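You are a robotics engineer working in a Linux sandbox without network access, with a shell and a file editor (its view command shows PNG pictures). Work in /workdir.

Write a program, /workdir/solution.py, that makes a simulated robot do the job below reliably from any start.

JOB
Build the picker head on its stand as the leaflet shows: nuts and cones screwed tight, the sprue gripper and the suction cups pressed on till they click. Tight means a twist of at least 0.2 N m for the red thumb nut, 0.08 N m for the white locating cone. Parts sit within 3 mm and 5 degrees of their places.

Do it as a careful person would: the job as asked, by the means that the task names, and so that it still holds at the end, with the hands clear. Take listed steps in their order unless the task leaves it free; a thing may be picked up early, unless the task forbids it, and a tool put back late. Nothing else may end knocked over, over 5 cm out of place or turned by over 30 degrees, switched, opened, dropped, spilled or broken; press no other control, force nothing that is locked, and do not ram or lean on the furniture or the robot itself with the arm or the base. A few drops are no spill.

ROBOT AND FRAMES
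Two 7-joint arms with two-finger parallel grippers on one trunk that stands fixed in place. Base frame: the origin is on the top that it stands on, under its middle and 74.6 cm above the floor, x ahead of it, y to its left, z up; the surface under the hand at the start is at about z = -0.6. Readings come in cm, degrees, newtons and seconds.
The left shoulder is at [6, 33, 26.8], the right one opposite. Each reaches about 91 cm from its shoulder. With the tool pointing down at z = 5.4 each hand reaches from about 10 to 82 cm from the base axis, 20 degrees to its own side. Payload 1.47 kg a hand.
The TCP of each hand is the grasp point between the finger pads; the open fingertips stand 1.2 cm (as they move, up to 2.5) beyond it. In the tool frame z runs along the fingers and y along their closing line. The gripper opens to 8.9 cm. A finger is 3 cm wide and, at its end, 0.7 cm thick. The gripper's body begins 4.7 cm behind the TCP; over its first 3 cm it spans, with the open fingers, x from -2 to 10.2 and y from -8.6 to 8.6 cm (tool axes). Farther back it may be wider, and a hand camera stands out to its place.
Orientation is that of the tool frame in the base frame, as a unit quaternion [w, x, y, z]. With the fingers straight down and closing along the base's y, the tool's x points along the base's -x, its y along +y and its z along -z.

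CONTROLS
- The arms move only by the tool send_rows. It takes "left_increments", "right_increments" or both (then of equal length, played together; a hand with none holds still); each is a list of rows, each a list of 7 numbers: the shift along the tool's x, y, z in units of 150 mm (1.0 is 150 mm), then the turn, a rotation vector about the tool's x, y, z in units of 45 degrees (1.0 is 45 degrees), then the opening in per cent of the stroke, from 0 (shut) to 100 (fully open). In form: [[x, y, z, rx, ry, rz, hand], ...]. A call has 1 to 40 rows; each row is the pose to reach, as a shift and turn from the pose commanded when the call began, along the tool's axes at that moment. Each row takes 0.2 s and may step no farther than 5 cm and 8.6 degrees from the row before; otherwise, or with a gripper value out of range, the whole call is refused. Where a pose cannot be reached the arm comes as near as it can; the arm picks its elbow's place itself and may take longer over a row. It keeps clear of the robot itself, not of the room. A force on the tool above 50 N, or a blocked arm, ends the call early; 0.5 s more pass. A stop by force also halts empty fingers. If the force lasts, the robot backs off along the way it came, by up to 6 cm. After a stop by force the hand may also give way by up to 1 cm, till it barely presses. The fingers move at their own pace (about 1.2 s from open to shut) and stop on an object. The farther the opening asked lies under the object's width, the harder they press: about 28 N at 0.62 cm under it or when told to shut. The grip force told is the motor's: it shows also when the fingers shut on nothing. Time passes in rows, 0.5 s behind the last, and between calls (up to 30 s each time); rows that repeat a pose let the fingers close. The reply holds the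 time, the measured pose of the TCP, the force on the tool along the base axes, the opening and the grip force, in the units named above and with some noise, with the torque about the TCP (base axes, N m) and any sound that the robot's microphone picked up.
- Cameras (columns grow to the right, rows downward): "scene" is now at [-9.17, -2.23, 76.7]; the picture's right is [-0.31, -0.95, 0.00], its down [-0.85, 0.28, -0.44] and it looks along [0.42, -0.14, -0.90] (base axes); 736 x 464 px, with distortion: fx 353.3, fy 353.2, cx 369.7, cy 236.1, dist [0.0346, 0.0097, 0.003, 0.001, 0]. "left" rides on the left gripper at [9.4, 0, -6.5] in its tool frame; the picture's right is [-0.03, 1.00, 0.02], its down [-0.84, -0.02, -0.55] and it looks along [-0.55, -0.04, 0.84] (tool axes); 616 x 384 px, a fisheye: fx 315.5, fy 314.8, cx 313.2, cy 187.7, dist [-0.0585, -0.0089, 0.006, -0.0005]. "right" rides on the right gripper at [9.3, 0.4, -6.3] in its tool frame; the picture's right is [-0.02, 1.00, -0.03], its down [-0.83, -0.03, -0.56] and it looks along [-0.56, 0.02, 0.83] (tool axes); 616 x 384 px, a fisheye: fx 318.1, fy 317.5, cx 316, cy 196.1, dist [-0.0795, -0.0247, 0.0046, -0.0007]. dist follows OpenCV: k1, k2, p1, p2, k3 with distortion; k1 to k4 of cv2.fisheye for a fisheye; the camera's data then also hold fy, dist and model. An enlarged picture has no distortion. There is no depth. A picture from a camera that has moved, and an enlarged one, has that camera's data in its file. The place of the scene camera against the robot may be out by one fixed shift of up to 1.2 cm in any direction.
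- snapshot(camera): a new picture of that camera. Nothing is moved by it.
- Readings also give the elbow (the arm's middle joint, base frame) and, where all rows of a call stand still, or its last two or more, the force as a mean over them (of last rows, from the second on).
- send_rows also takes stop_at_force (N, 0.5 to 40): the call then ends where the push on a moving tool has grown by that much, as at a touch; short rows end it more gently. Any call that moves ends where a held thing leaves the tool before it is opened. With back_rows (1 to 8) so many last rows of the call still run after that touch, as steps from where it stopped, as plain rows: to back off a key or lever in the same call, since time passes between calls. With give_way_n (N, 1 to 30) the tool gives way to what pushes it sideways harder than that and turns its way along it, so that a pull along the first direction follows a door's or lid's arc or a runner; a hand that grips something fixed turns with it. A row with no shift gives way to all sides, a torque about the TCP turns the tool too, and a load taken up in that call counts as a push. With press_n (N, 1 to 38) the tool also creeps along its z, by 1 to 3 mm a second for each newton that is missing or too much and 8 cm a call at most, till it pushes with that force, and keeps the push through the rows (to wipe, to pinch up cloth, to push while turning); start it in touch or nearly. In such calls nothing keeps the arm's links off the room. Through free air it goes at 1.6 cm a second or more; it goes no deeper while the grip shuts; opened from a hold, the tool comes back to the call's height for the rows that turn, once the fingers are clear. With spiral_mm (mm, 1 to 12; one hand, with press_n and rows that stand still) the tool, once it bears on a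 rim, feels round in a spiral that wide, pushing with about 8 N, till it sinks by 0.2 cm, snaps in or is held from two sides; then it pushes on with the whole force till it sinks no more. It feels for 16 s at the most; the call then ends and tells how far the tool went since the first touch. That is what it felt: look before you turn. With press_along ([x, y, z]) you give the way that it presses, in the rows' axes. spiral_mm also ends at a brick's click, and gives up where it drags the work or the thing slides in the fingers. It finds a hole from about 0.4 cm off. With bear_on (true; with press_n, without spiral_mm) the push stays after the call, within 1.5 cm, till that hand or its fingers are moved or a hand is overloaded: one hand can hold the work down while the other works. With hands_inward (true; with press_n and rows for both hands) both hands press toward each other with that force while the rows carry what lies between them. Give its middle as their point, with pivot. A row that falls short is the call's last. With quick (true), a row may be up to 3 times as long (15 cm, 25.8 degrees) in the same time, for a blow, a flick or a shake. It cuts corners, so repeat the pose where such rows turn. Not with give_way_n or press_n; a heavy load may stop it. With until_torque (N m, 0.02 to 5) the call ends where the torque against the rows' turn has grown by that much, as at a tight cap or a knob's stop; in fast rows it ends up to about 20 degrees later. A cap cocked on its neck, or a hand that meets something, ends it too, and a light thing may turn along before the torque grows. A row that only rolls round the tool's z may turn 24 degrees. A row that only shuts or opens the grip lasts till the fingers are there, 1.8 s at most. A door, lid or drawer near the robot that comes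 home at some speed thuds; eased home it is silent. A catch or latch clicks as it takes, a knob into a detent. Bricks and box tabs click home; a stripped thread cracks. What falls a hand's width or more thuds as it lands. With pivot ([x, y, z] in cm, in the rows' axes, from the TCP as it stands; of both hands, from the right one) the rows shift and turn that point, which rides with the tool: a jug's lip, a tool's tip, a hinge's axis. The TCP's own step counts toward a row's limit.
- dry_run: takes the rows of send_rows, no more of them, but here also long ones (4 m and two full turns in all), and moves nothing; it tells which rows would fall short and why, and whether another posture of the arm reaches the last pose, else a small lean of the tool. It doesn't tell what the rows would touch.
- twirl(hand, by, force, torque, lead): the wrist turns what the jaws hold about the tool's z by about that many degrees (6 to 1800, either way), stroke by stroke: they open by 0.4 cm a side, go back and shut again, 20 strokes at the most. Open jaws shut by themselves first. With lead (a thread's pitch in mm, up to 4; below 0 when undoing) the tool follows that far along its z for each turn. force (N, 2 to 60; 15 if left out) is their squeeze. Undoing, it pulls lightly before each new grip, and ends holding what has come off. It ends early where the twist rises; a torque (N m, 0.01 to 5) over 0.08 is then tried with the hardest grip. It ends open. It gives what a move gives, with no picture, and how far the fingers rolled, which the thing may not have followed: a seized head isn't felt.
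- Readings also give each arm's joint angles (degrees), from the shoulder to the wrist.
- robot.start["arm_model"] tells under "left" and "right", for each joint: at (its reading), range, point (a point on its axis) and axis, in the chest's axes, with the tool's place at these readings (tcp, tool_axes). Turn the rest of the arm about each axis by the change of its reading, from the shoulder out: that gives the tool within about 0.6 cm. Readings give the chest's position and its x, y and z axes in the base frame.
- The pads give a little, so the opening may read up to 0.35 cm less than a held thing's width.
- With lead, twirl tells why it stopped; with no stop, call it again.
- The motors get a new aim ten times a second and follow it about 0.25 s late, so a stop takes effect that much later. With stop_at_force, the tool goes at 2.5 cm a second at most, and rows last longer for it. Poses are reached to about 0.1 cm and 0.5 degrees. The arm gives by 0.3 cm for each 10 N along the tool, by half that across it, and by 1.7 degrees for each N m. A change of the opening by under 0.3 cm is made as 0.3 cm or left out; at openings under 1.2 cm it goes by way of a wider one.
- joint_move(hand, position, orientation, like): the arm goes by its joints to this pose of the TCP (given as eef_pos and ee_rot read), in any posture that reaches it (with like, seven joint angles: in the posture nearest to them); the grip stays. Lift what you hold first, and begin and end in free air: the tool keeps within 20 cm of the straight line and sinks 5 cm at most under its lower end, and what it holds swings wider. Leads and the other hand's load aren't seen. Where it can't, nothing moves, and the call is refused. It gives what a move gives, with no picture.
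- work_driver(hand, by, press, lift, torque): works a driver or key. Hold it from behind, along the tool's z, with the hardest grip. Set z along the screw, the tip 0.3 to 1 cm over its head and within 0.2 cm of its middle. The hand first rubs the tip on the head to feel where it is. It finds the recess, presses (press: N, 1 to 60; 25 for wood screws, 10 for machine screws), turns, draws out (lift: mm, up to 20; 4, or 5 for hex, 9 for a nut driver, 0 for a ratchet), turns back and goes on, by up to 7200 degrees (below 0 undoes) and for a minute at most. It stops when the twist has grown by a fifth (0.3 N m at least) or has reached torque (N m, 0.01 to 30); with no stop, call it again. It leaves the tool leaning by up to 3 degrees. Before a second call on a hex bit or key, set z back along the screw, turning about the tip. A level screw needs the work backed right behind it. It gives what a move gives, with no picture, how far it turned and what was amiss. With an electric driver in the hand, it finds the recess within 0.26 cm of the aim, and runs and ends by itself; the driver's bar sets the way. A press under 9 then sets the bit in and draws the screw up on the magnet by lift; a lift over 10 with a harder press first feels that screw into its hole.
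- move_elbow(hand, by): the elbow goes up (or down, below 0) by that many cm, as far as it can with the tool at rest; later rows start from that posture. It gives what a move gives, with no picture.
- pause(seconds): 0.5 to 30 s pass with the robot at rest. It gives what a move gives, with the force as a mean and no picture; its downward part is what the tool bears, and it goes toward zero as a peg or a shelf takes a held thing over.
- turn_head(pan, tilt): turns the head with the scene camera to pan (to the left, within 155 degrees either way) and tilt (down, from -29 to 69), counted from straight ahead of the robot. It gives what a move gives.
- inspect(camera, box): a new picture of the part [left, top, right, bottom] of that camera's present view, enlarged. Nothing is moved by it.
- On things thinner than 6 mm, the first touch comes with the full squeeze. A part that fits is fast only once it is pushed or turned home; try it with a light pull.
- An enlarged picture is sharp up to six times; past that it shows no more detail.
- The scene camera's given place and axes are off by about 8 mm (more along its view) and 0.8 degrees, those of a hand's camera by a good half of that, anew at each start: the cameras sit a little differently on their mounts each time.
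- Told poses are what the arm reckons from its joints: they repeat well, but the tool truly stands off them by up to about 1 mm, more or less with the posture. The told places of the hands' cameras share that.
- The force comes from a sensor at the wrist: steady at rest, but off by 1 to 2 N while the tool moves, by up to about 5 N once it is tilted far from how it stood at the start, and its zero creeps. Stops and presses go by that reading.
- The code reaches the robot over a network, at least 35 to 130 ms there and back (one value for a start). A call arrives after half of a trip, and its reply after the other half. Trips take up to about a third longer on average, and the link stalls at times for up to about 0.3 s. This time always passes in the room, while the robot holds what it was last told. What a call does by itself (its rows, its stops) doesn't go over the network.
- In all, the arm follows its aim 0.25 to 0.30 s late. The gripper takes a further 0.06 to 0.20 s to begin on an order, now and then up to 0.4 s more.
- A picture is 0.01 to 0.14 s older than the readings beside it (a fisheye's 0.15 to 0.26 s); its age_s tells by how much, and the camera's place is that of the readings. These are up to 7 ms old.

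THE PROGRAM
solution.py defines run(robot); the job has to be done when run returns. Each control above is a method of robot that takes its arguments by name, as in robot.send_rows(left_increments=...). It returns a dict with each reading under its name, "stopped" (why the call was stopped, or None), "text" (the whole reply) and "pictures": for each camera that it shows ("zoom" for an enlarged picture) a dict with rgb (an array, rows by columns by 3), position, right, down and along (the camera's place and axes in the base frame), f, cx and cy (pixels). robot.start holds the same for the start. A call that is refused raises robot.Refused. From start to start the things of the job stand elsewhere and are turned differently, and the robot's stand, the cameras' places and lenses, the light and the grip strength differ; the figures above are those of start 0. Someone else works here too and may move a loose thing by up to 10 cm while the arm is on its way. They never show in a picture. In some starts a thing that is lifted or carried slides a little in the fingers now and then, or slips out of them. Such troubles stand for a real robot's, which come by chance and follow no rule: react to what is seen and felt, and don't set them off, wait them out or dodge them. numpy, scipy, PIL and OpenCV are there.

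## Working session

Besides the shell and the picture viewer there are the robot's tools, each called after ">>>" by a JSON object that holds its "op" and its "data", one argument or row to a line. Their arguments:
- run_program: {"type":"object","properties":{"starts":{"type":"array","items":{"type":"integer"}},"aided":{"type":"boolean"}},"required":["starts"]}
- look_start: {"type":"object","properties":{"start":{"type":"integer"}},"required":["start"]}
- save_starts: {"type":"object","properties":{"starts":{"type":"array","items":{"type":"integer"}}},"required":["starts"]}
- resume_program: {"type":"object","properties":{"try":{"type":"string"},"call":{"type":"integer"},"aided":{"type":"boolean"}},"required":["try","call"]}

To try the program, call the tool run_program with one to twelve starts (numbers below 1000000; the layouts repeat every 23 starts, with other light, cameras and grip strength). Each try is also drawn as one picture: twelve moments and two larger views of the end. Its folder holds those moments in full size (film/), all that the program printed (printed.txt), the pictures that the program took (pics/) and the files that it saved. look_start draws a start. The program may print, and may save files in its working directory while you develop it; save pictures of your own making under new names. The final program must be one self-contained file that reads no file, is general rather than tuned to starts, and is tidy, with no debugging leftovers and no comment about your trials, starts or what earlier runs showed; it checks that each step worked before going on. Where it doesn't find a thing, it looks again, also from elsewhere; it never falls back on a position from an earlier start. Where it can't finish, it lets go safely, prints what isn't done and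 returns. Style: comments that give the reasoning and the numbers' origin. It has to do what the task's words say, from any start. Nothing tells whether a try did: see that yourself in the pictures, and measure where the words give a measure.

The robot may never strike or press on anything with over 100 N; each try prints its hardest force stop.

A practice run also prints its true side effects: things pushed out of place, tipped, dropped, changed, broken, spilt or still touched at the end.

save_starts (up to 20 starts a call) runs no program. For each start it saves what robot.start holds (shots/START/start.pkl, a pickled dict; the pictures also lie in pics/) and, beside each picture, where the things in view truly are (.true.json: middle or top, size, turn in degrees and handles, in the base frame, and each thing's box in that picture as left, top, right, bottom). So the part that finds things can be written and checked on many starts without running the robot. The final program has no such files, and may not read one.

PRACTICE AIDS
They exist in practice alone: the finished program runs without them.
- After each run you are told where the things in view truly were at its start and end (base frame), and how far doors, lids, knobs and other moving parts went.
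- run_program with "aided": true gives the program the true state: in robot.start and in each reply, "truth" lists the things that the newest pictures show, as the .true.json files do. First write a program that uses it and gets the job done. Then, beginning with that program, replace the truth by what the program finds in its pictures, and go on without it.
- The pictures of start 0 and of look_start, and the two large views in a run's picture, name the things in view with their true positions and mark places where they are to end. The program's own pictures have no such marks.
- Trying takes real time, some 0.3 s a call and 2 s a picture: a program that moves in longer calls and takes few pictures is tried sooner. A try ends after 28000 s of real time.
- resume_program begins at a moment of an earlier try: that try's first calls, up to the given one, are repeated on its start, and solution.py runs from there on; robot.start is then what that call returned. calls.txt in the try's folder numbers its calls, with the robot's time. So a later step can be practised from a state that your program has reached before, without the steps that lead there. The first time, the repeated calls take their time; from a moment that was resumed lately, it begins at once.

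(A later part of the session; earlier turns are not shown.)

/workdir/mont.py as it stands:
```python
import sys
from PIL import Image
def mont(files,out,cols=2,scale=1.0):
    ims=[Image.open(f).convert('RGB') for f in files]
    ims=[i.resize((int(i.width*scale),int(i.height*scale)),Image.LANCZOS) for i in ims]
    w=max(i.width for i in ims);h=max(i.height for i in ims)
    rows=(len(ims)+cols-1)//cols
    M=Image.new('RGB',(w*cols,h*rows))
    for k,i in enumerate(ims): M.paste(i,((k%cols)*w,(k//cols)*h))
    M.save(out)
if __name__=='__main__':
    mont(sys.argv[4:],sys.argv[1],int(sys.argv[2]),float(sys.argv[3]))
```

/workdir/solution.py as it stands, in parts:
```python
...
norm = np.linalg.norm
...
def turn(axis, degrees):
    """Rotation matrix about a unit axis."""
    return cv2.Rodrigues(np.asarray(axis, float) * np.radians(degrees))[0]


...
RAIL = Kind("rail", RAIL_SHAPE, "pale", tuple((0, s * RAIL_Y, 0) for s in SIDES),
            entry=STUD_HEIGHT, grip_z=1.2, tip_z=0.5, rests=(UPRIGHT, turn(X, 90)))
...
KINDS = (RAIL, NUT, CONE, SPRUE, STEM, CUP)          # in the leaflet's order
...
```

>>> {"op": "run_program", "data": {
  "starts": [58,59,60,61,62,63,64,65,66,67,68,69]
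}}

```text
start 58: the program ran to its end; ended at 2009 s after 919 calls; force stops 0; side effects: none; picture: runs/034_start58/film.png
truly, at the start (base frame, cm): aluminium rail middle [28.6, 21.9, 0.6], turned -138.0 degrees; aluminium rail middle [24.0, 9.4, 0.6], turned 161.0 degrees; brass cup stem middle [22.3, -4.9, 1.9], turned 165.0 degrees; brass cup stem middle [36.9, -14.3, 1.9], turned 97.0 degrees; brass cup stem middle [47.2, -47.4, 1.9], turned 35.0 degrees; brass cup stem middle [39.4, -21.0, 1.9], turned -135.0 degrees; red thumb nut middle [13.4, -8.7, 0.4], turned 141.0 degrees; white locating cone middle [8.8, -13.8, 0.6], turned 174.0 degrees; red thumb nut middle [32.2, -45.5, 0.4], turned 160.0 degrees; white locating cone middle [33.7, -58.4, 0.6], turned -172.0 degrees; blue suction cup middle [35.8, -10.5, 0.8], turned 110.0 degrees; blue suction cup middle [22.4, -34.8, 0.8], turned -178.0 degrees; blue suction cup middle [43.9, -11.6, 0.8], turned 80.0 degrees; blue suction cup middle [19.9, -23.9, 0.8], turned 178.0 degrees; sprue gripper middle [16.9, 20.5, 0.6], turned -145.0 degrees; stem rack middle [41.8, -44.1, 1.6], turned -94.0 degrees
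truly, at the end (base frame, cm): aluminium rail middle [23.6, -20.8, 5.0], turned -89.0 degrees; aluminium rail middle [33.3, -20.6, 5.0], turned 91.0 degrees; brass cup stem middle [23.7, -28.2, 5.9], turned 39.0 degrees; brass cup stem middle [23.5, -13.3, 5.9], turned 37.0 degrees; brass cup stem middle [33.1, -13.2, 5.9], turned -71.0 degrees; brass cup stem middle [33.4, -28.0, 5.9], turned 15.0 degrees; red thumb nut middle [33.3, -20.6, 6.8], turned -17.0 degrees; white locating cone middle [28.4, -16.3, 7.3], turned 38.0 degrees; red thumb nut middle [23.6, -20.8, 6.8], turned -38.0 degrees; white locating cone middle [28.5, -25.1, 7.3], turned 172.0 degrees; blue suction cup middle [33.1, -13.2, 8.6], turned -41.0 degrees; blue suction cup middle [23.7, -28.2, 8.6], turned -12.0 degrees; blue suction cup middle [33.4, -28.0, 8.6], turned 35.0 degrees; blue suction cup middle [23.5, -13.3, 8.6], turned 58.0 degrees; sprue gripper middle [28.4, -20.7, 6.6], turned -88.0 degrees
The picker head is built.

start 59: the program ran to its end; ended at 2141 s after 1076 calls; force stops 0; side effects: none; picture: runs/034_start59/film.png
truly, at the start (base frame, cm): aluminium rail middle [13.7, 1.3, 0.5], turned -94.0 degrees; aluminium rail middle [28.3, 2.1, 0.5], turned 147.0 degrees; brass cup stem middle [43.1, -15.7, 1.9], turned 12.0 degrees; brass cup stem middle [32.0, -29.3, 1.9], turned -101.0 degrees; brass cup stem middle [27.1, -46.5, 1.9], turned -35.0 degrees; brass cup stem middle [43.5, -42.3, 1.9], turned 153.0 degrees; red thumb nut middle [34.6, -26.0, 0.3], turned -156.0 degrees; white locating cone middle [24.3, -28.1, 0.5], turned 127.0 degrees; red thumb nut middle [21.0, -8.6, 0.3], turned -72.0 degrees; white locating cone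 middle [32.8, -5.7, 0.5], turned 145.0 degrees; blue suction cup middle [38.5, 13.3, 0.8], turned 135.0 degrees; blue suction cup middle [12.2, -21.3, 0.8], turned 158.0 degrees; blue suction cup middle [29.4, -34.8, 0.8], turned -27.0 degrees; blue suction cup middle [43.9, -10.9, 0.8], turned -84.0 degrees; sprue gripper middle [42.1, -4.5, 0.5], turned 92.0 degrees; leaflet middle [60.7, -15.1, 13.9], turned -89.0 degrees
truly, at the end (base frame, cm): aluminium rail middle [23.4, -16.4, 5.1], turned -94.0 degrees; aluminium rail middle [33.2, -17.0, 5.1], turned 86.0 degrees; brass cup stem middle [32.7, -24.7, 6.1], turned -81.0 degrees; brass cup stem middle [23.8, -8.7, 6.1], turned 8.0 degrees; brass cup stem middle [33.7, -9.4, 6.1], turned 11.0 degrees; brass cup stem middle [22.9, -24.1, 6.1], turned -46.0 degrees; red thumb nut middle [33.3, -17.0, 7.0], turned -65.0 degrees; white locating cone middle [28.0, -21.3, 7.5], turned -89.0 degrees; red thumb nut middle [23.3, -16.4, 7.0], turned -55.0 degrees; white locating cone middle [28.6, -12.2, 7.5], turned 165.0 degrees; blue suction cup middle [32.7, -24.7, 8.9], turned 6.0 degrees; blue suction cup middle [23.8, -8.7, 8.9], turned 38.0 degrees; blue suction cup middle [33.7, -9.4, 8.9], turned -26.0 degrees; blue suction cup middle [22.9, -24.1, 8.9], turned -159.0 degrees; sprue gripper middle [28.3, -16.7, 6.8], turned 87.0 degrees
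Trying again: the cup stem left the fingers.
Trying again: the cup stem left the fingers.
The picker head is built.

start 60: the program ran to its end; ended at 2240 s after 1042 calls; force stops 0; side effects: none; picture: runs/034_start60/film.png
truly, at the start (base frame, cm): aluminium rail middle [17.0, 17.9, 0.1], turned -23.0 degrees; aluminium rail middle [34.2, -9.7, 0.1], turned -173.0 degrees; brass cup stem middle [13.4, -21.6, 1.3], turned 52.0 degrees; brass cup stem middle [21.5, -58.0, 1.3], turned 39.0 degrees; brass cup stem middle [34.7, -18.0, 1.3], turned -9.0 degrees; brass cup stem middle [31.9, -53.2, 1.3], turned 13.0 degrees; red thumb nut middle [17.9, -19.8, -0.1], turned 148.0 degrees; white locating cone middle [43.7, -1.1, 0.1], turned 35.0 degrees; red thumb nut middle [12.2, -1.8, -0.1], turned -145.0 degrees; white locating cone middle [21.2, -2.2, 0.1], turned 60.0 degrees; blue suction cup middle [35.9, -33.0, 0.3], turned 138.0 degrees; blue suction cup middle [16.1, -41.9, 0.3], turned 122.0 degrees; blue suction cup middle [17.4, -10.5, 0.3], turned 109.0 degrees; blue suction cup middle [28.0, -67.4, 0.3], turned -153.0 degrees; sprue gripper middle [27.4, -58.6, 0.1], turned 167.0 degrees; leaflet middle [55.3, -30.5, 12.4], turned -93.0 degrees
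truly, at the end (base frame, cm): aluminium rail middle [20.7, -27.2, 4.2], turned -92.0 degrees; aluminium rail middle [29.6, -27.6, 4.2], turned -92.0 degrees; brass cup stem middle [29.8, -20.7, 5.1], turned -128.0 degrees; brass cup stem middle [20.9, -20.4, 5.1], turned -60.0 degrees; brass cup stem middle [29.3, -34.4, 5.1], turned 149.0 degrees; red thumb nut middle [29.6, -27.6, 5.9], turned 154.0 degrees; white locating cone middle [25.3, -23.4, 6.3], turned 99.0 degrees; red thumb nut middle [20.6, -27.3, 5.9], turned 65.0 degrees; white locating cone middle [24.9, -31.5, 6.3], turned 164.0 degrees; blue suction cup middle [29.8, -20.7, 7.6], turned -12.0 degrees; blue suction cup middle [20.9, -20.4, 7.6], turned -71.0 degrees; blue suction cup middle [20.4, -34.1, 7.6], turned -101.0 degrees; blue suction cup middle [29.3, -34.4, 7.6], turned 25.0 degrees; sprue gripper middle [25.1, -27.4, 5.7], turned 88.0 degrees; orange paper sensor middle [27.1, 79.1, 0.8], turned -84.0 degrees; blue guide post middle [26.1, 85.1, 0.8], turned -92.0 degrees
Trying again: the thumb nut is not where it was.
Trying again: the sprue gripper needs another grip.
Trying again: the cup stem needs another grip.
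Trying again: the right arm would come too near itself.
The picker head is built.

start 61: the program ran to its end; ended at 2180 s after 1072 calls; force stops 0; side effects: none; picture: runs/034_start61/film.png
truly, at the start (base frame, cm): aluminium rail middle [34.0, -6.3, 0.6], turned 98.0 degrees; aluminium rail middle [35.9, 21.4, 0.6], turned 8.0 degrees; brass cup stem middle [38.4, -17.3, 2.0], turned 162.0 degrees; brass cup stem middle [27.5, -25.2, 2.0], turned -25.0 degrees; brass cup stem middle [28.6, -32.6, 2.0], turned -114.0 degrees; brass cup stem middle [19.4, -40.4, 2.0], turned -50.0 degrees; red thumb nut middle [13.6, -52.9, 0.4], turned 111.0 degrees; white locating cone middle [40.5, 12.1, 0.6], turned 3.0 degrees; red thumb nut middle [15.2, -13.9, 0.4], turned 134.0 degrees; white locating cone middle [15.5, -3.1, 0.6], turned -48.0 degrees; blue suction cup middle [2.4, -23.5, 0.9], turned 62.0 degrees; blue suction cup middle [6.8, 20.8, 0.9], turned -124.0 degrees; blue suction cup middle [15.2, -22.2, 0.9], turned 155.0 degrees; blue suction cup middle [34.3, -22.2, 0.9], turned 49.0 degrees; sprue gripper middle [53.0, -49.4, 0.6], turned 112.0 degrees; leaflet middle [57.0, -7.9, 13.9], turned -92.0 degrees
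truly, at the end (base frame, cm): aluminium rail middle [30.1, -16.9, 5.2], turned 89.0 degrees; aluminium rail middle [19.9, -16.7, 5.2], turned -92.0 degrees; brass cup stem middle [29.9, -24.7, 6.2], turned 11.0 degrees; brass cup stem middle [30.2, -9.1, 6.2], turned 110.0 degrees; brass cup stem middle [19.7, -24.4, 6.2], turned 4.0 degrees; brass cup stem middle [20.2, -8.9, 6.2], turned -140.0 degrees; red thumb nut middle [19.9, -16.7, 7.1], turned -118.0 degrees; white locating cone middle [24.9, -21.4, 7.7], turned 168.0 degrees; red thumb nut middle [30.0, -16.9, 7.1], turned -167.0 degrees; white locating cone middle [25.1, -12.1, 7.7], turned 30.0 degrees; blue suction cup middle [30.2, -9.1, 9.1], turned 150.0 degrees; blue suction cup middle [20.2, -8.9, 9.1], turned -139.0 degrees; blue suction cup middle [29.9, -24.7, 9.1], turned -71.0 degrees; blue suction cup middle [19.7, -24.4, 9.1], turned -24.0 degrees; sprue gripper middle [25.0, -16.8, 6.9], turned 88.0 degrees; orange paper sensor middle [25.3, 89.8, 1.3], turned -83.0 degrees
The picker head is built.

start 62: the program ran to its end; ended at 2051 s after 989 calls; force stops 0; side effects: none; picture: runs/034_start62/film.png
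truly, at the start (base frame, cm): aluminium rail middle [33.7, 7.1, 0.5], turned -120.0 degrees; aluminium rail middle [52.6, 12.0, 0.5], turned 127.0 degrees; brass cup stem middle [16.5, -38.8, 1.8], turned -72.0 degrees; brass cup stem middle [31.4, -37.2, 1.8], turned 89.0 degrees; brass cup stem middle [40.9, -19.1, 1.8], turned -65.0 degrees; brass cup stem middle [27.6, -37.0, 1.8], turned -119.0 degrees; red thumb nut middle [14.0, 17.7, 0.3], turned -10.0 degrees; white locating cone middle [33.9, -28.4, 0.5], turned -6.0 degrees; red thumb nut middle [23.5, 21.6, 0.3], turned 177.0 degrees; white locating cone middle [6.9, 10.1, 0.5], turned -31.0 degrees; blue suction cup middle [26.7, -30.8, 0.7], turned -118.0 degrees; blue suction cup middle [33.1, -4.9, 0.7], turned -174.0 degrees; blue suction cup middle [25.4, -49.8, 0.7], turned 167.0 degrees; blue suction cup middle [19.6, -32.5, 0.7], turned -53.0 degrees; sprue gripper middle [40.7, -13.3, 0.5], turned -17.0 degrees; stem rack middle [38.7, -39.7, 0.9], turned -79.0 degrees
truly, at the end (base frame, cm): aluminium rail middle [33.6, -14.2, 4.6], turned -89.0 degrees; aluminium rail middle [24.6, -14.3, 4.6], turned 91.0 degrees; brass cup stem middle [24.5, -7.4, 5.5], turned -146.0 degrees; brass cup stem middle [24.7, -21.2, 5.5], turned 147.0 degrees; brass cup stem middle [33.7, -21.1, 5.5], turned 146.0 degrees; brass cup stem middle [33.5, -7.3, 5.5], turned 104.0 degrees; red thumb nut middle [33.6, -14.2, 6.3], turned 24.0 degrees; white locating cone middle [29.2, -18.4, 6.8], turned 21.0 degrees; red thumb nut middle [24.6, -14.3, 6.3], turned 18.0 degrees; white locating cone middle [29.0, -10.1, 6.8], turned -65.0 degrees; blue suction cup middle [33.7, -21.1, 8.0], turned 167.0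 degrees; blue suction cup middle [24.5, -7.4, 8.0], turned 21.0 degrees; blue suction cup middle [33.5, -7.3, 8.0], turned -117.0 degrees; blue suction cup middle [24.7, -21.2, 8.0], turned -23.0 degrees; sprue gripper middle [29.1, -14.2, 6.1], turned -89.0 degrees; orange paper sensor middle [25.4, 92.2, 1.2], turned -81.0 degrees
Trying again: the locating cone left the fingers.
The picker head is built.

start 63: the program ran to its end; ended at 1898 s after 914 calls; force stops 0; side effects: none; picture: runs/034_start63/film.png
truly, at the start (base frame, cm): aluminium rail middle [20.0, 9.8, 0.9], turned -88.0 degrees; aluminium rail middle [36.6, 4.5, 0.9], turned 73.0 degrees; brass cup stem middle [51.2, -47.1, 2.2], turned -116.0 degrees; brass cup stem middle [16.0, -23.4, 2.2], turned -46.0 degrees; brass cup stem middle [29.5, -48.8, 2.2], turned -9.0 degrees; brass cup stem middle [29.5, -29.8, 2.2], turned 8.0 degrees; red thumb nut middle [21.6, -16.7, 0.7], turned 46.0 degrees; white locating cone middle [35.3, -22.3, 0.9], turned 5.0 degrees; red thumb nut middle [39.7, -12.9, 0.7], turned 62.0 degrees; white locating cone middle [60.8, 11.6, 0.9], turned 29.0 degrees; blue suction cup middle [36.8, -26.3, 1.1], turned 146.0 degrees; blue suction cup middle [17.9, -39.6, 1.1], turned -129.0 degrees; blue suction cup middle [27.7, -3.5, 1.1], turned 160.0 degrees; blue suction cup middle [33.2, -42.1, 1.1], turned 118.0 degrees; sprue gripper middle [17.8, -32.3, 0.9], turned -118.0 degrees; stem rack middle [42.4, -33.2, 1.3], turned -98.0 degrees
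truly, at the end (base frame, cm): aluminium rail middle [25.7, -15.5, 5.1], turned -86.0 degrees; aluminium rail middle [34.8, -14.8, 5.1], turned 94.0 degrees; brass cup stem middle [34.4, -7.7, 6.0], turned -132.0 degrees; brass cup stem middle [35.3, -21.8, 6.0], turned 75.0 degrees; brass cup stem middle [25.2, -8.4, 6.0], turned 97.0 degrees; brass cup stem middle [26.2, -22.5, 6.0], turned 128.0 degrees; red thumb nut middle [25.7, -15.4, 6.8], turned -138.0 degrees; white locating cone middle [30.6, -19.3, 7.3], turned -131.0 degrees; red thumb nut middle [34.8, -14.8, 6.8], turned 62.0 degrees; white locating cone middle [29.9, -10.9, 7.3], turned 81.0 degrees; blue suction cup middle [34.4, -7.7, 8.6], turned 102.0 degrees; blue suction cup middle [25.2, -8.4, 8.6], turned -146.0 degrees; blue suction cup middle [35.3, -21.8, 8.6], turned -165.0 degrees; blue suction cup middle [26.2, -22.5, 8.6], turned -62.0 degrees; sprue gripper middle [30.3, -15.1, 6.7], turned -86.0 degrees; orange paper sensor middle [20.4, 91.0, 1.9], turned -78.0 degrees
The picker head is built.

start 64: the program ran to its end; ended at 1920 s after 934 calls; force stops 0; side effects: none; picture: runs/034_start64/film.png
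truly, at the start (base frame, cm): aluminium rail middle [34.8, -6.8, 0.0], turned 100.0 degrees; aluminium rail middle [47.3, 18.4, 0.0], turned 76.0 degrees; brass cup stem middle [30.6, -59.9, 1.2], turned 2.0 degrees; brass cup stem middle [35.3, -29.8, 1.2], turned 17.0 degrees; brass cup stem middle [12.4, -23.0, 1.2], turned 140.0 degrees; brass cup stem middle [36.6, -21.9, 1.2], turned 149.0 degrees; red thumb nut middle [20.7, -50.9, -0.2], turned 40.0 degrees; white locating cone middle [24.0, 2.8, 0.0], turned -129.0 degrees; red thumb nut middle [25.2, -9.8, -0.2], turned -29.0 degrees; white locating cone middle [42.7, -13.2, 0.0], turned -124.0 degrees; blue suction cup middle [16.9, -37.6, 0.2], turned 48.0 degrees; blue suction cup middle [46.1, -0.6, 0.2], turned -67.0 degrees; blue suction cup middle [33.9, -52.2, 0.2], turned -3.0 degrees; blue suction cup middle [20.5, -31.8, 0.2], turned -43.0 degrees; sprue gripper middle [7.4, 11.8, 0.0], turned 152.0 degrees; stem rack middle [40.7, -49.3, 0.3], turned -74.0 degrees
truly, at the end (base frame, cm): aluminium rail middle [23.1, -19.1, 4.1], turned 90.0 degrees; aluminium rail middle [32.0, -19.1, 4.1], turned 90.0 degrees; brass cup stem middle [32.0, -12.2, 4.9], turned 3.0 degrees; brass cup stem middle [32.0, -25.9, 4.9], turned -133.0 degrees; brass cup stem middle [23.1, -12.2, 4.9], turned 43.0 degrees; brass cup stem middle [23.1, -25.9, 4.9], turned -149.0 degrees; red thumb nut middle [23.1, -19.1, 5.7], turned -50.0 degrees; white locating cone middle [27.6, -23.1, 6.2], turned 137.0 degrees; red thumb nut middle [32.0, -19.1, 5.7], turned 55.0 degrees; white locating cone middle [27.6, -15.0, 6.2], turned 41.0 degrees; blue suction cup middle [23.1, -12.2, 7.4], turned -57.0 degrees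; blue suction cup middle [32.0, -25.9, 7.4], turned -21.0 degrees; blue suction cup middle [32.0, -12.2, 7.4], turned 27.0 degrees; blue suction cup middle [23.1, -25.9, 7.4], turned 137.0 degrees; sprue gripper middle [27.6, -19.1, 5.5], turned -90.0 degrees
The picker head is built.

start 65: the program ran to its end; ended at 2194 s after 1068 calls; force stops 0; side effects: none; picture: runs/034_start65/film.png
truly, at the start (base frame, cm): aluminium rail middle [27.0, -2.4, 0.5], turned -98.0 degrees; aluminium rail middle [37.1, 4.4, 0.5], turned -67.0 degrees; brass cup stem middle [25.9, -52.7, 1.9], turned -117.0 degrees; brass cup stem middle [21.1, -39.6, 1.9], turned -2.0 degrees; brass cup stem middle [27.6, -44.0, 1.9], turned -78.0 degrees; brass cup stem middle [35.1, -32.2, 1.9], turned -34.0 degrees; red thumb nut middle [36.5, -12.4, 0.3], turned -137.0 degrees; white locating cone middle [13.3, 4.2, 0.5], turned -24.0 degrees; red thumb nut middle [19.4, -1.2, 0.3], turned 79.0 degrees; white locating cone middle [17.2, -19.3, 0.5], turned 117.0 degrees; blue suction cup middle [10.3, -43.9, 0.7], turned -122.0 degrees; blue suction cup middle [37.8, -17.0, 0.7], turned 145.0 degrees; blue suction cup middle [40.2, -35.0, 0.7], turned -55.0 degrees; blue suction cup middle [47.4, -53.8, 0.7], turned -103.0 degrees; sprue gripper middle [18.3, -54.3, 0.5], turned -70.0 degrees; leaflet middle [55.7, -23.4, 12.9], turned -95.0 degrees
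truly, at the end (base frame, cm): aluminium rail middle [32.4, -25.0, 5.0], turned -94.0 degrees; aluminium rail middle [22.6, -24.3, 5.0], turned -94.0 degrees; brass cup stem middle [31.8, -32.5, 5.9], turned 18.0 degrees; brass cup stem middle [23.2, -16.8, 5.9], turned 43.0 degrees; brass cup stem middle [32.9, -17.5, 5.9], turned -176.0 degrees; brass cup stem middle [22.0, -31.9, 5.9], turned 15.0 degrees; red thumb nut middle [32.4, -25.0, 6.8], turned 120.0 degrees; white locating cone middle [27.8, -20.2, 7.3], turned -162.0 degrees; red thumb nut middle [22.6, -24.3, 6.8], turned -33.0 degrees; white locating cone middle [27.2, -29.1, 7.3], turned 117.0 degrees; blue suction cup middle [23.2, -16.8, 8.7], turned 57.0 degrees; blue suction cup middle [22.0, -31.9, 8.7], turned 27.0 degrees; blue suction cup middle [32.9, -17.5, 8.7], turned -6.0 degrees; blue suction cup middle [31.8, -32.5, 8.7], turned 62.0 degrees; sprue gripper middle [27.5, -24.6, 6.6], turned 86.0 degrees; orange paper sensor middle [32.8, 81.7, 1.3], turned -86.0 degrees
Trying again: the thumb nut left the fingers.
Trying again: the fingers did not get the sprue gripper.
The picker head is built.

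start 66: the program ran to its end; ended at 2397 s after 1199 calls; force stops 0; side effects: none; picture: runs/034_start66/film.png
truly, at the start (base frame, cm): aluminium rail middle [25.3, 1.7, 0.9], turned 173.0 degrees; aluminium rail middle [38.8, -21.7, 0.9], turned 94.0 degrees; brass cup stem middle [19.4, -32.6, 2.2], turned -110.0 degrees; brass cup stem middle [26.1, -46.3, 2.2], turned -125.0 degrees; brass cup stem middle [20.3, -45.8, 2.2], turned -169.0 degrees; brass cup stem middle [51.0, -62.6, 2.2], turned -84.0 degrees; red thumb nut middle [28.9, -43.2, 0.7], turned -45.0 degrees; white locating cone middle [10.8, -22.2, 0.9], turned 56.0 degrees; red thumb nut middle [16.9, -28.9, 0.7], turned -92.0 degrees; white locating cone middle [30.9, -63.4, 0.9], turned 120.0 degrees; blue suction cup middle [43.5, -21.1, 1.1], turned -115.0 degrees; blue suction cup middle [19.3, -61.1, 1.1], turned -78.0 degrees; blue suction cup middle [45.0, -66.0, 1.1], turned -109.0 degrees; blue suction cup middle [13.2, -15.0, 1.1], turned 35.0 degrees; sprue gripper middle [34.4, -6.8, 0.9], turned 96.0 degrees; stem rack middle [35.4, -59.2, 1.3], turned -38.0 degrees
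truly, at the end (base frame, cm): aluminium rail middle [32.7, -33.1, 5.0], turned 89.0 degrees; aluminium rail middle [23.8, -32.8, 5.0], turned 88.0 degrees; brass cup stem middle [32.8, -26.2, 5.8], turned 129.0 degrees; brass cup stem middle [32.5, -39.9, 5.8], turned 21.0 degrees; brass cup stem middle [23.7, -39.6, 5.8], turned 56.0 degrees; brass cup stem middle [24.0, -26.0, 5.8], turned 150.0 degrees; red thumb nut middle [23.8, -32.8, 6.6], turned 167.0 degrees; white locating cone middle [28.4, -28.9, 7.1], turned -104.0 degrees; red thumb nut middle [32.7, -33.0, 6.6], turned 59.0 degrees; white locating cone middle [28.2, -37.0, 7.1], turned -133.0 degrees; blue suction cup middle [24.0, -26.0, 8.3], turned 5.0 degrees; blue suction cup middle [23.7, -39.6, 8.3], turned 141.0 degrees; blue suction cup middle [32.5, -39.9, 8.3], turned 56.0 degrees; blue suction cup middle [32.8, -26.2, 8.3], turned -11.0 degrees; sprue gripper middle [28.3, -32.9, 6.5], turned -92.0 degrees; orange paper sensor middle [28.6, 73.6, 1.7], turned -83.0 degrees
Trying again: the locating cone left the fingers.
Trying again: the locating cone left the fingers.
Trying again: something lies where the cup stem was to go.
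Trying again: the cup stem left the fingers.
The picker head is built.

start 67: the program ran to its end; ended at 2194 s after 1072 calls; force stops 0; side effects: none; picture: runs/034_start67/film.png
truly, at the start (base frame, cm): aluminium rail middle [5.2, 16.1, 0.2], turned 176.0 degrees; aluminium rail middle [30.0, 12.8, 0.2], turned 176.0 degrees; brass cup stem middle [24.4, -53.6, 1.5], turned -38.0 degrees; brass cup stem middle [30.5, -45.6, 1.5], turned -120.0 degrees; brass cup stem middle [8.2, -24.2, 1.5], turned 98.0 degrees; brass cup stem middle [20.8, -37.9, 1.5], turned 46.0 degrees; red thumb nut middle [38.0, -26.1, 0.0], turned -59.0 degrees; white locating cone middle [10.7, -11.8, 0.2], turned 121.0 degrees; red thumb nut middle [31.4, -5.6, 0.0], turned -155.0 degrees; white locating cone middle [22.3, -28.1, 0.2], turned -176.0 degrees; blue suction cup middle [21.9, -4.7, 0.5], turned 90.0 degrees; blue suction cup middle [14.1, -43.1, 0.5], turned 136.0 degrees; blue suction cup middle [25.9, -36.1, 0.5], turned 141.0 degrees; blue suction cup middle [40.6, -14.0, 0.5], turned 73.0 degrees; sprue gripper middle [44.8, 13.4, 0.2], turned 170.0 degrees; leaflet middle [53.8, -23.9, 11.9], turned -95.0 degrees
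truly, at the end (base frame, cm): aluminium rail middle [22.0, -17.3, 4.5], turned -92.0 degrees; aluminium rail middle [31.3, -17.5, 4.5], turned 89.0 degrees; brass cup stem middle [31.1, -24.6, 5.4], turned -100.0 degrees; brass cup stem middle [21.7, -24.5, 5.4], turned 89.0 degrees; brass cup stem middle [22.2, -10.1, 5.4], turned -7.0 degrees; brass cup stem middle [31.5, -10.3, 5.4], turned -89.0 degrees; red thumb nut middle [22.0, -17.2, 6.2], turned -26.0 degrees; white locating cone middle [26.7, -13.1, 6.7], turned 81.0 degrees; red thumb nut middle [31.3, -17.5, 6.2], turned 120.0 degrees; white locating cone middle [26.5, -21.6, 6.7], turned 65.0 degrees; blue suction cup middle [31.1, -24.6, 8.0], turned 161.0 degrees; blue suction cup middle [22.2, -10.1, 8.0], turned -135.0 degrees; blue suction cup middle [21.7, -24.5, 8.0], turned -84.0 degrees; blue suction cup middle [31.5, -10.3, 8.0], turned -167.0 degrees; sprue gripper middle [26.6, -17.4, 6.1], turned 88.0 degrees; orange paper sensor middle [27.5, 89.1, 1.1], turned -84.0 degrees
Trying again: the fingers did not get the locating cone.
The picker head is built.

start 68: the program ran to its end; ended at 2227 s after 1088 calls; force stops 0; side effects: none; picture: runs/034_start68/film.png
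truly, at the start (base frame, cm): aluminium rail middle [30.1, -0.9, 0.1], turned -76.0 degrees; aluminium rail middle [22.6, -0.6, 0.1], turned -96.0 degrees; brass cup stem middle [10.0, -46.4, 1.4], turned -149.0 degrees; brass cup stem middle [29.8, -66.3, 1.4], turned -153.0 degrees; brass cup stem middle [27.5, -44.1, 1.4], turned -77.0 degrees; brass cup stem middle [18.8, -43.3, 1.4], turned -71.0 degrees; red thumb nut middle [50.8, 6.7, -0.1], turned 128.0 degrees; white locating cone middle [13.0, -25.6, 0.1], turned 16.0 degrees; red thumb nut middle [30.6, -51.6, -0.1], turned -99.0 degrees; white locating cone middle [41.6, -19.9, 0.1], turned -39.0 degrees; blue suction cup middle [46.7, -51.6, 0.3], turned -103.0 degrees; blue suction cup middle [21.8, -40.2, 0.3], turned 179.0 degrees; blue suction cup middle [45.7, -10.4, 0.3], turned 134.0 degrees; blue suction cup middle [30.1, -33.9, 0.3], turned 58.0 degrees; sprue gripper middle [37.9, -32.6, 0.1], turned 134.0 degrees; leaflet middle [60.7, -25.3, 13.3], turned -92.0 degrees
truly, at the end (base frame, cm): aluminium rail middle [32.8, -23.0, 4.4], turned -94.0 degrees; aluminium rail middle [23.4, -22.5, 4.4], turned -93.0 degrees; brass cup stem middle [23.8, -15.3, 5.3], turned -134.0 degrees; brass cup stem middle [32.3, -30.2, 5.3], turned 42.0 degrees; brass cup stem middle [23.0, -29.7, 5.3], turned 98.0 degrees; brass cup stem middle [33.2, -15.8, 5.3], turned -42.0 degrees; red thumb nut middle [32.8, -23.0, 6.2], turned -103.0 degrees; white locating cone middle [27.8, -27.1, 6.7], turned -81.0 degrees; red thumb nut middle [23.4, -22.5, 6.2], turned -140.0 degrees; white locating cone middle [28.3, -18.5, 6.7], turned 48.0 degrees; blue suction cup middle [23.0, -29.7, 8.0], turned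 75.0 degrees; blue suction cup middle [33.2, -15.8, 8.0], turned 164.0 degrees; blue suction cup middle [32.3, -30.2, 8.0], turned 104.0 degrees; blue suction cup middle [23.8, -15.3, 8.0], turned 88.0 degrees; sprue gripper middle [28.1, -22.8, 6.0], turned 87.0 degrees; orange paper sensor middle [32.3, 83.7, 0.9], turned -85.0 degrees
Trying again: the locating cone left the fingers.
The picker head is built.

start 69: the program ran to its end; ended at 2096 s after 1032 calls; force stops 0; side effects: none; picture: runs/034_start69/film.png
truly, at the start (base frame, cm): aluminium rail middle [12.2, -12.2, 0.4], turned -62.0 degrees; aluminium rail middle [39.9, 1.8, 0.4], turned 99.0 degrees; brass cup stem middle [44.2, -32.7, 1.7], turned 104.0 degrees; brass cup stem middle [25.2, -52.1, 1.7], turned -31.0 degrees; brass cup stem middle [26.0, -38.4, 1.7], turned 128.0 degrees; brass cup stem middle [38.0, -29.2, 1.7], turned 24.0 degrees; red thumb nut middle [25.7, -26.3, 0.2], turned 30.0 degrees; white locating cone middle [37.6, -18.0, 0.4], turned 56.0 degrees; red thumb nut middle [16.0, -46.4, 0.2], turned 168.0 degrees; white locating cone middle [31.0, -2.9, 0.4], turned 62.0 degrees; blue suction cup middle [22.6, 14.0, 0.6], turned 105.0 degrees; blue suction cup middle [31.7, -28.3, 0.6], turned 29.0 degrees; blue suction cup middle [21.8, -8.9, 0.6], turned -5.0 degrees; blue suction cup middle [29.4, -42.8, 0.6], turned -91.0 degrees; sprue gripper middle [37.3, -56.9, 0.4], turned -48.0 degrees; leaflet middle [58.9, -7.8, 13.4], turned -96.0 degrees
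truly, at the end (base frame, cm): aluminium rail middle [32.6, -19.1, 4.8], turned -92.0 degrees; aluminium rail middle [23.0, -18.7, 4.8], turned 88.0 degrees; brass cup stem middle [32.9, -11.7, 5.7], turned 12.0 degrees; brass cup stem middle [23.3, -11.2, 5.7], turned -67.0 degrees; red thumb nut middle [32.6, -19.0, 6.6], turned 158.0 degrees; white locating cone middle [27.6, -23.3, 7.1], turned 51.0 degrees; red thumb nut middle [23.0, -18.7, 6.6], turned 102.0 degrees; white locating cone middle [28.0, -14.4, 7.1], turned 51.0 degrees; blue suction cup middle [32.3, -26.5, 8.4], turned 135.0 degrees; blue suction cup middle [23.3, -11.2, 8.4], turned 74.0 degrees; blue suction cup middle [32.9, -11.7, 8.4], turned 161.0 degrees; blue suction cup middle [22.7, -26.1, 8.4], turned 117.0 degrees; sprue gripper middle [27.8, -18.8, 6.4], turned 88.0 degrees; orange paper sensor middle [30.0, 87.7, 1.2], turned -84.0 degrees
Trying again: the locating cone left the fingers.
The picker head is built.
```

```bash
cd /workdir
ls runs/034_start66 | head -20; ls runs/034_start66/film | head -20; head -c 600 runs/034_start66/calls.txt; echo; grep -a twirl runs/034_start66/calls.txt | cut -c1-260 | head -12
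```

```text
calls.txt
film
film.png
pics
printed.txt
solution.py
00_0s.png
01_38s.png
02_88s.png
03_150s.png
04_265s.png
05_413s.png
06_839s.png
07_1053s.png
08_1303s.png
09_1665s.png
10_2053s.png
11_2397s.png
1 1.4 s turn_head
2 2.4 s pause
3 2.4 s snapshot
4 4.8 s turn_head
5 5.8 s pause
6 5.9 s snapshot
7 7.6 s turn_head
8 8.6 s pause
9 8.7 s snapshot
10 9.8 s send_rows
11 11.4 s send_rows
12 14.8 s joint_move
13 18.0 s joint_move
14 19.1 s pause
15 19.1 s snapshot
16 21.8 s joint_move
17 22.8 s pause
18 22.9 s snapshot
19 24.7 s joint_move
20 25.8 s pause
21 25.8 s snapshot
22 27.4 s joint_move
23 29.5 s joint_move
24 30.6 s pause
25 30.6 s snapshot
26 32.9 s joint_move
27 34.1 s joint_move
28 35.2 s pause
29 35.2 s snapshot
30 36.7 s joint_move
31 38.0 s joint_move
32 39.0 s pause
33 39.1 s sna
267 520.3 s twirl
268 580.7 s twirl
269 636.9 s twirl
325 777.8 s twirl
326 838.8 s twirl
327 899.4 s twirl
328 932.5 s twirl
407 1112.5 s twirl
606 1498.8 s twirl
```

View /workdir/runs/034_start69/film.png

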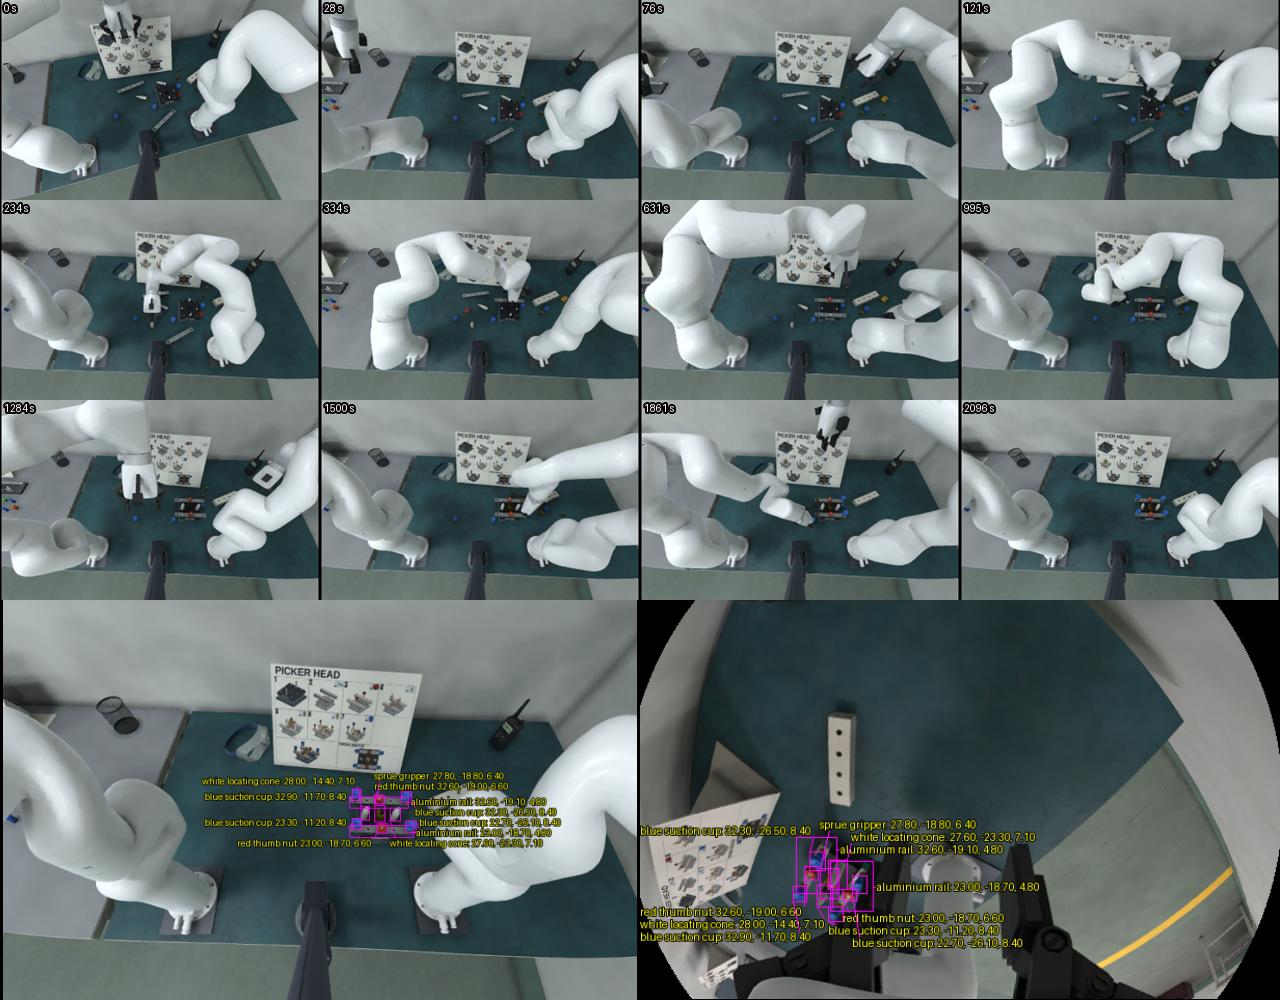

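```bash
cd /workdir && cat > tmp/fin.py <<'P'
import numpy as np
# rails | stems | nuts | cones | cups | sprue   (true end places of run 034)
D={58:"23.6 -20.8 5.0,33.3 -20.6 5.0|23.7 -28.2 5.9,23.5 -13.3 5.9,33.1 -13.2 5.9,33.4 -28.0 5.9|33.3 -20.6 6.8,23.6 -20.8 6.8|28.4 -16.3 7.3,28.5 -25.1 7.3|33.1 -13.2 8.6,23.7 -28.2 8.6,33.4 -28.0 8.6,23.5 -13.3 8.6|28.4 -20.7 6.6",
59:"23.4 -16.4 5.1,33.2 -17.0 5.1|32.7 -24.7 6.1,23.8 -8.7 6.1,33.7 -9.4 6.1,22.9 -24.1 6.1|33.3 -17.0 7.0,23.3 -16.4 7.0|28.0 -21.3 7.5,28.6 -12.2 7.5|32.7 -24.7 8.9,23.8 -8.7 8.9,33.7 -9.4 8.9,22.9 -24.1 8.9|28.3 -16.7 6.8",
60:"20.7 -27.2 4.2,29.6 -27.6 4.2|29.8 -20.7 5.1,20.9 -20.4 5.1,29.3 -34.4 5.1|29.6 -27.6 5.9,20.6 -27.3 5.9|25.3 -23.4 6.3,24.9 -31.5 6.3|29.8 -20.7 7.6,20.9 -20.4 7.6,20.4 -34.1 7.6,29.3 -34.4 7.6|25.1 -27.4 5.7",
61:"30.1 -16.9 5.2,19.9 -16.7 5.2|29.9 -24.7 6.2,30.2 -9.1 6.2,19.7 -24.4 6.2,20.2 -8.9 6.2|19.9 -16.7 7.1,30.0 -16.9 7.1|24.9 -21.4 7.7,25.1 -12.1 7.7|30.2 -9.1 9.1,20.2 -8.9 9.1,29.9 -24.7 9.1,19.7 -24.4 9.1|25.0 -16.8 6.9",
62:"33.6 -14.2 4.6,24.6 -14.3 4.6|24.5 -7.4 5.5,24.7 -21.2 5.5,33.7 -21.1 5.5,33.5 -7.3 5.5|33.6 -14.2 6.3,24.6 -14.3 6.3|29.2 -18.4 6.8,29.0 -10.1 6.8|33.7 -21.1 8.0,24.5 -7.4 8.0,33.5 -7.3 8.0,24.7 -21.2 8.0|29.1 -14.2 6.1",
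63:"25.7 -15.5 5.1,34.8 -14.8 5.1|34.4 -7.7 6.0,35.3 -21.8 6.0,25.2 -8.4 6.0,26.2 -22.5 6.0|25.7 -15.4 6.8,34.8 -14.8 6.8|30.6 -19.3 7.3,29.9 -10.9 7.3|34.4 -7.7 8.6,25.2 -8.4 8.6,35.3 -21.8 8.6,26.2 -22.5 8.6|30.3 -15.1 6.7",
64:"23.1 -19.1 4.1,32.0 -19.1 4.1|32.0 -12.2 4.9,32.0 -25.9 4.9,23.1 -12.2 4.9,23.1 -25.9 4.9|23.1 -19.1 5.7,32.0 -19.1 5.7|27.6 -23.1 6.2,27.6 -15.0 6.2|23.1 -12.2 7.4,32.0 -25.9 7.4,32.0 -12.2 7.4,23.1 -25.9 7.4|27.6 -19.1 5.5",
65:"32.4 -25.0 5.0,22.6 -24.3 5.0|31.8 -32.5 5.9,23.2 -16.8 5.9,32.9 -17.5 5.9,22.0 -31.9 5.9|32.4 -25.0 6.8,22.6 -24.3 6.8|27.8 -20.2 7.3,27.2 -29.1 7.3|23.2 -16.8 8.7,22.0 -31.9 8.7,32.9 -17.5 8.7,31.8 -32.5 8.7|27.5 -24.6 6.6",
66:"32.7 -33.1 5.0,23.8 -32.8 5.0|32.8 -26.2 5.8,32.5 -39.9 5.8,23.7 -39.6 5.8,24.0 -26.0 5.8|23.8 -32.8 6.6,32.7 -33.0 6.6|28.4 -28.9 7.1,28.2 -37.0 7.1|24.0 -26.0 8.3,23.7 -39.6 8.3,32.5 -39.9 8.3,32.8 -26.2 8.3|28.3 -32.9 6.5",
67:"22.0 -17.3 4.5,31.3 -17.5 4.5|31.1 -24.6 5.4,21.7 -24.5 5.4,22.2 -10.1 5.4,31.5 -10.3 5.4|22.0 -17.2 6.2,31.3 -17.5 6.2|26.7 -13.1 6.7,26.5 -21.6 6.7|31.1 -24.6 8.0,22.2 -10.1 8.0,21.7 -24.5 8.0,31.5 -10.3 8.0|26.6 -17.4 6.1",
68:"32.8 -23.0 4.4,23.4 -22.5 4.4|23.8 -15.3 5.3,32.3 -30.2 5.3,23.0 -29.7 5.3,33.2 -15.8 5.3|32.8 -23.0 6.2,23.4 -22.5 6.2|27.8 -27.1 6.7,28.3 -18.5 6.7|23.0 -29.7 8.0,33.2 -15.8 8.0,32.3 -30.2 8.0,23.8 -15.3 8.0|28.1 -22.8 6.0",
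69:"32.6 -19.1 4.8,23.0 -18.7 4.8|32.9 -11.7 5.7,23.3 -11.2 5.7|32.6 -19.0 6.6,23.0 -18.7 6.6|27.6 -23.3 7.1,28.0 -14.4 7.1|32.3 -26.5 8.4,23.3 -11.2 8.4,32.9 -11.7 8.4,22.7 -26.1 8.4|27.8 -18.8 6.4"}
R0={58:.6,59:.5,60:.1,61:.6,62:.5,63:.9,64:0,65:.5,66:.9,67:.2,68:.1,69:.4}  # rail's middle on the bench
import solution as S
kinds=[S.RAIL,S.STEM,S.NUT,S.KINDS[2],S.CUP,S.KINDS[3]]
for k in kinds: print(k.name,[tuple(np.round(s,2).tolist()) for s in k.seats],round(float(k.shape.half[2]),2))
from scipy.optimize import least_squares
for n,t in D.items():
    G=[np.array([list(map(float,p.split())) for p in g.split(',')]) for g in t.split('|')]
    def res(x):
        R=S.turn(S.Z,x[2]); out=[]
        top=R0[n]+x[3]*(S.PLATE_HEIGHT-S.RAIL.shape.half[2])
        for k,g in zip(kinds,G):
            P=x[3]*(np.array(k.seats)+[0,0,k.shape.half[2]])@R.T+[x[0],x[1],top]
            out+=[p-P[np.linalg.norm(P-p,axis=1).argmin()] for p in g]
        return np.ravel(out)
    r=min((least_squares(res,[*G[5][0,:2],y,1]) for y in (0,90)),key=lambda r:r.cost)
    e=r.fun.reshape(-1,3); print(n,'scale %.3f worst off %.1f mm, highest %.1f mm'%(r.x[3],10*np.linalg.norm(e,axis=1).max(),10*e[:,2].max()))
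P
PYTHONPATH=. python3 tmp/fin.py; cmp solution.py runs/034_start69/solution.py && echo same-as-run; grep -n "^TIGHT" -B3 -A2 solution.py; python3 mont.py tmp/ends.png 3 0.7 $(for n in $(seq 58 69); do ls runs/034_start$n/film/11_*; done)
```

```text
same-as-run
437-
438-# The twist asked (N m), half as much again as the job's since the wrist also feels rubbing,
439-# and the thread's pitch (mm).
440:TIGHT = {NUT: (0.3, 1.25), CONE: (0.14, 1.0)}
441-CLICKING = (SPRUE, CUP)
442-# Lower than this over its seat, a part has found its way: between `entry` and its thread or catch.Traceback (most recent call last):
  File "/workdir/tmp/fin.py", line 16, in <module>
    import solution as S
  File "/workdir/solution.py", line 24, in <module>
    import cv2
ModuleNotFoundError: No module named 'cv2'
```

View /workdir/tmp/ends.png

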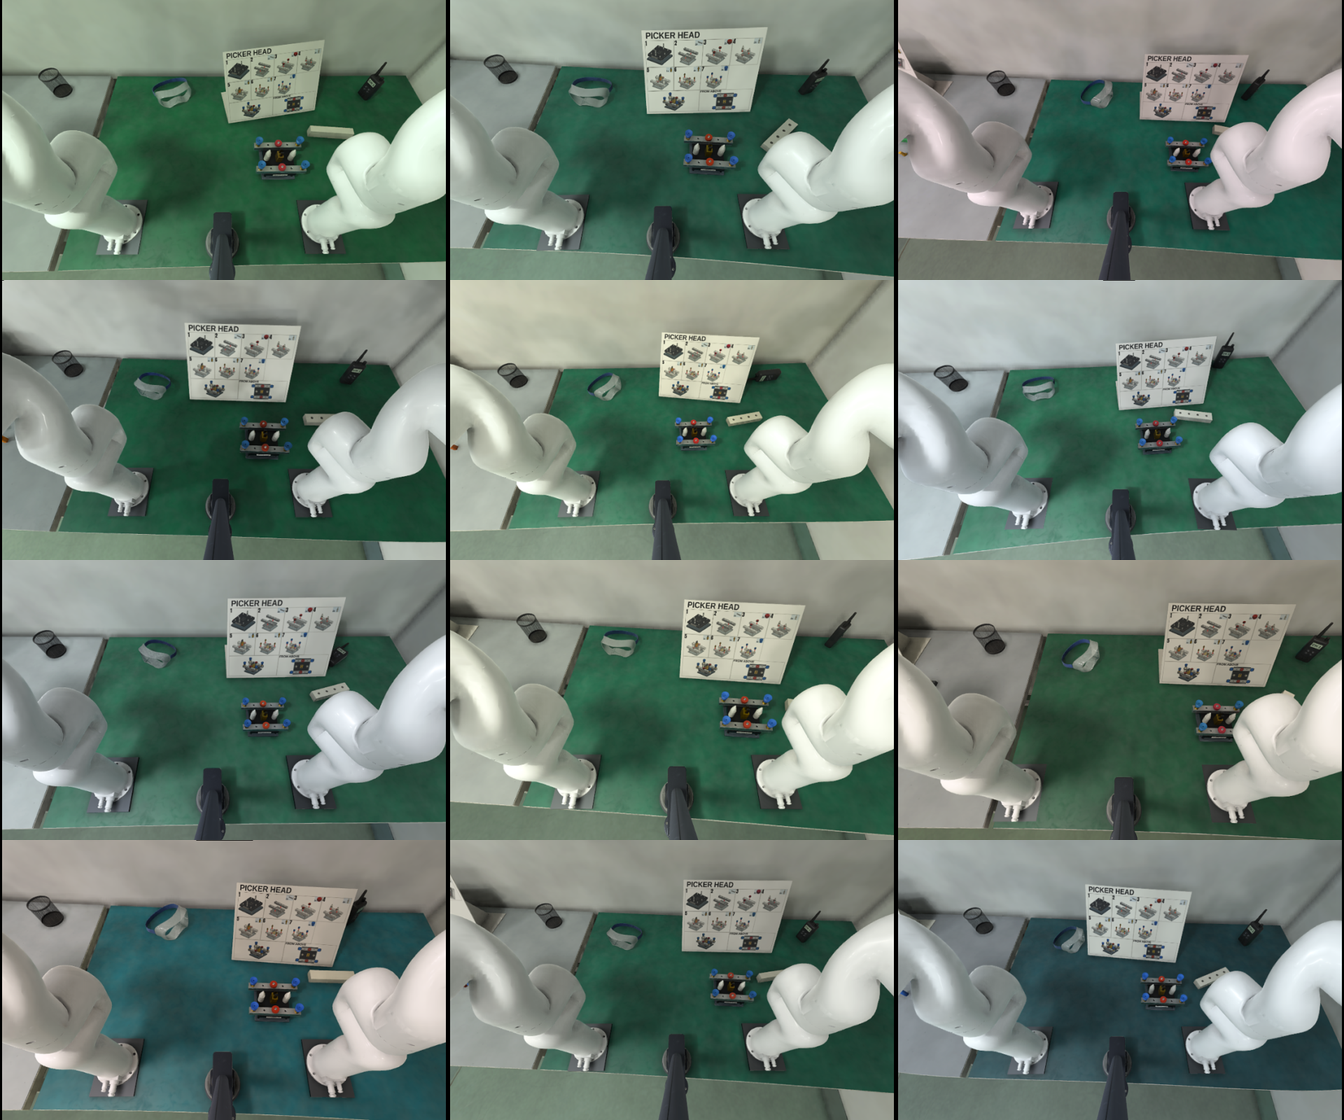

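```bash
cd /workdir && PYTHONPATH=.:$PYTHONPATH python3 tmp/fin.py; python3 mont.py tmp/r62.png 2 1 runs/034_start62/film/00_* runs/034_start62/film/11_*
```

```text
rail [(0.0, -4.8, 0.0), (0.0, 4.8, 0.0)] 1.0
cup stem [(-7.4, -4.8, -0.4), (-7.4, 4.8, -0.4), (7.4, -4.8, -0.4), (7.4, 4.8, -0.4)] 2.35
thumb nut [(0.0, -4.8, 2.0), (0.0, 4.8, 2.0)] 0.8
locating cone [(-4.4, 0.0, 0.0), (4.4, 0.0, 0.0)] 3.3
suction cup [(-7.4, -4.8, 3.4), (-7.4, 4.8, 3.4), (7.4, -4.8, 3.4), (7.4, 4.8, 3.4)] 1.22
sprue gripper [(0.0, 0.0, -0.9)] 3.5
58 scale 1.001 worst off 0.8 mm, highest -0.1 mm
59 scale 1.041 worst off 1.1 mm, highest 0.6 mm
60 scale 0.930 worst off 0.9 mm, highest 0.4 mm
61 scale 1.053 worst off 1.0 mm, highest 0.6 mm
62 scale 0.935 worst off 0.7 mm, highest 0.3 mm
63 scale 0.956 worst off 0.7 mm, highest 0.6 mm
64 scale 0.924 worst off 0.7 mm, highest 0.3 mm
65 scale 1.019 worst off 1.1 mm, highest 0.3 mm
66 scale 0.922 worst off 0.8 mm, highest 0.7 mm
67 scale 0.972 worst off 1.0 mm, highest 0.7 mm
68 scale 0.979 worst off 1.0 mm, highest 0.6 mm
69 scale 1.001 worst off 0.8 mm, highest -0.0 mm
```

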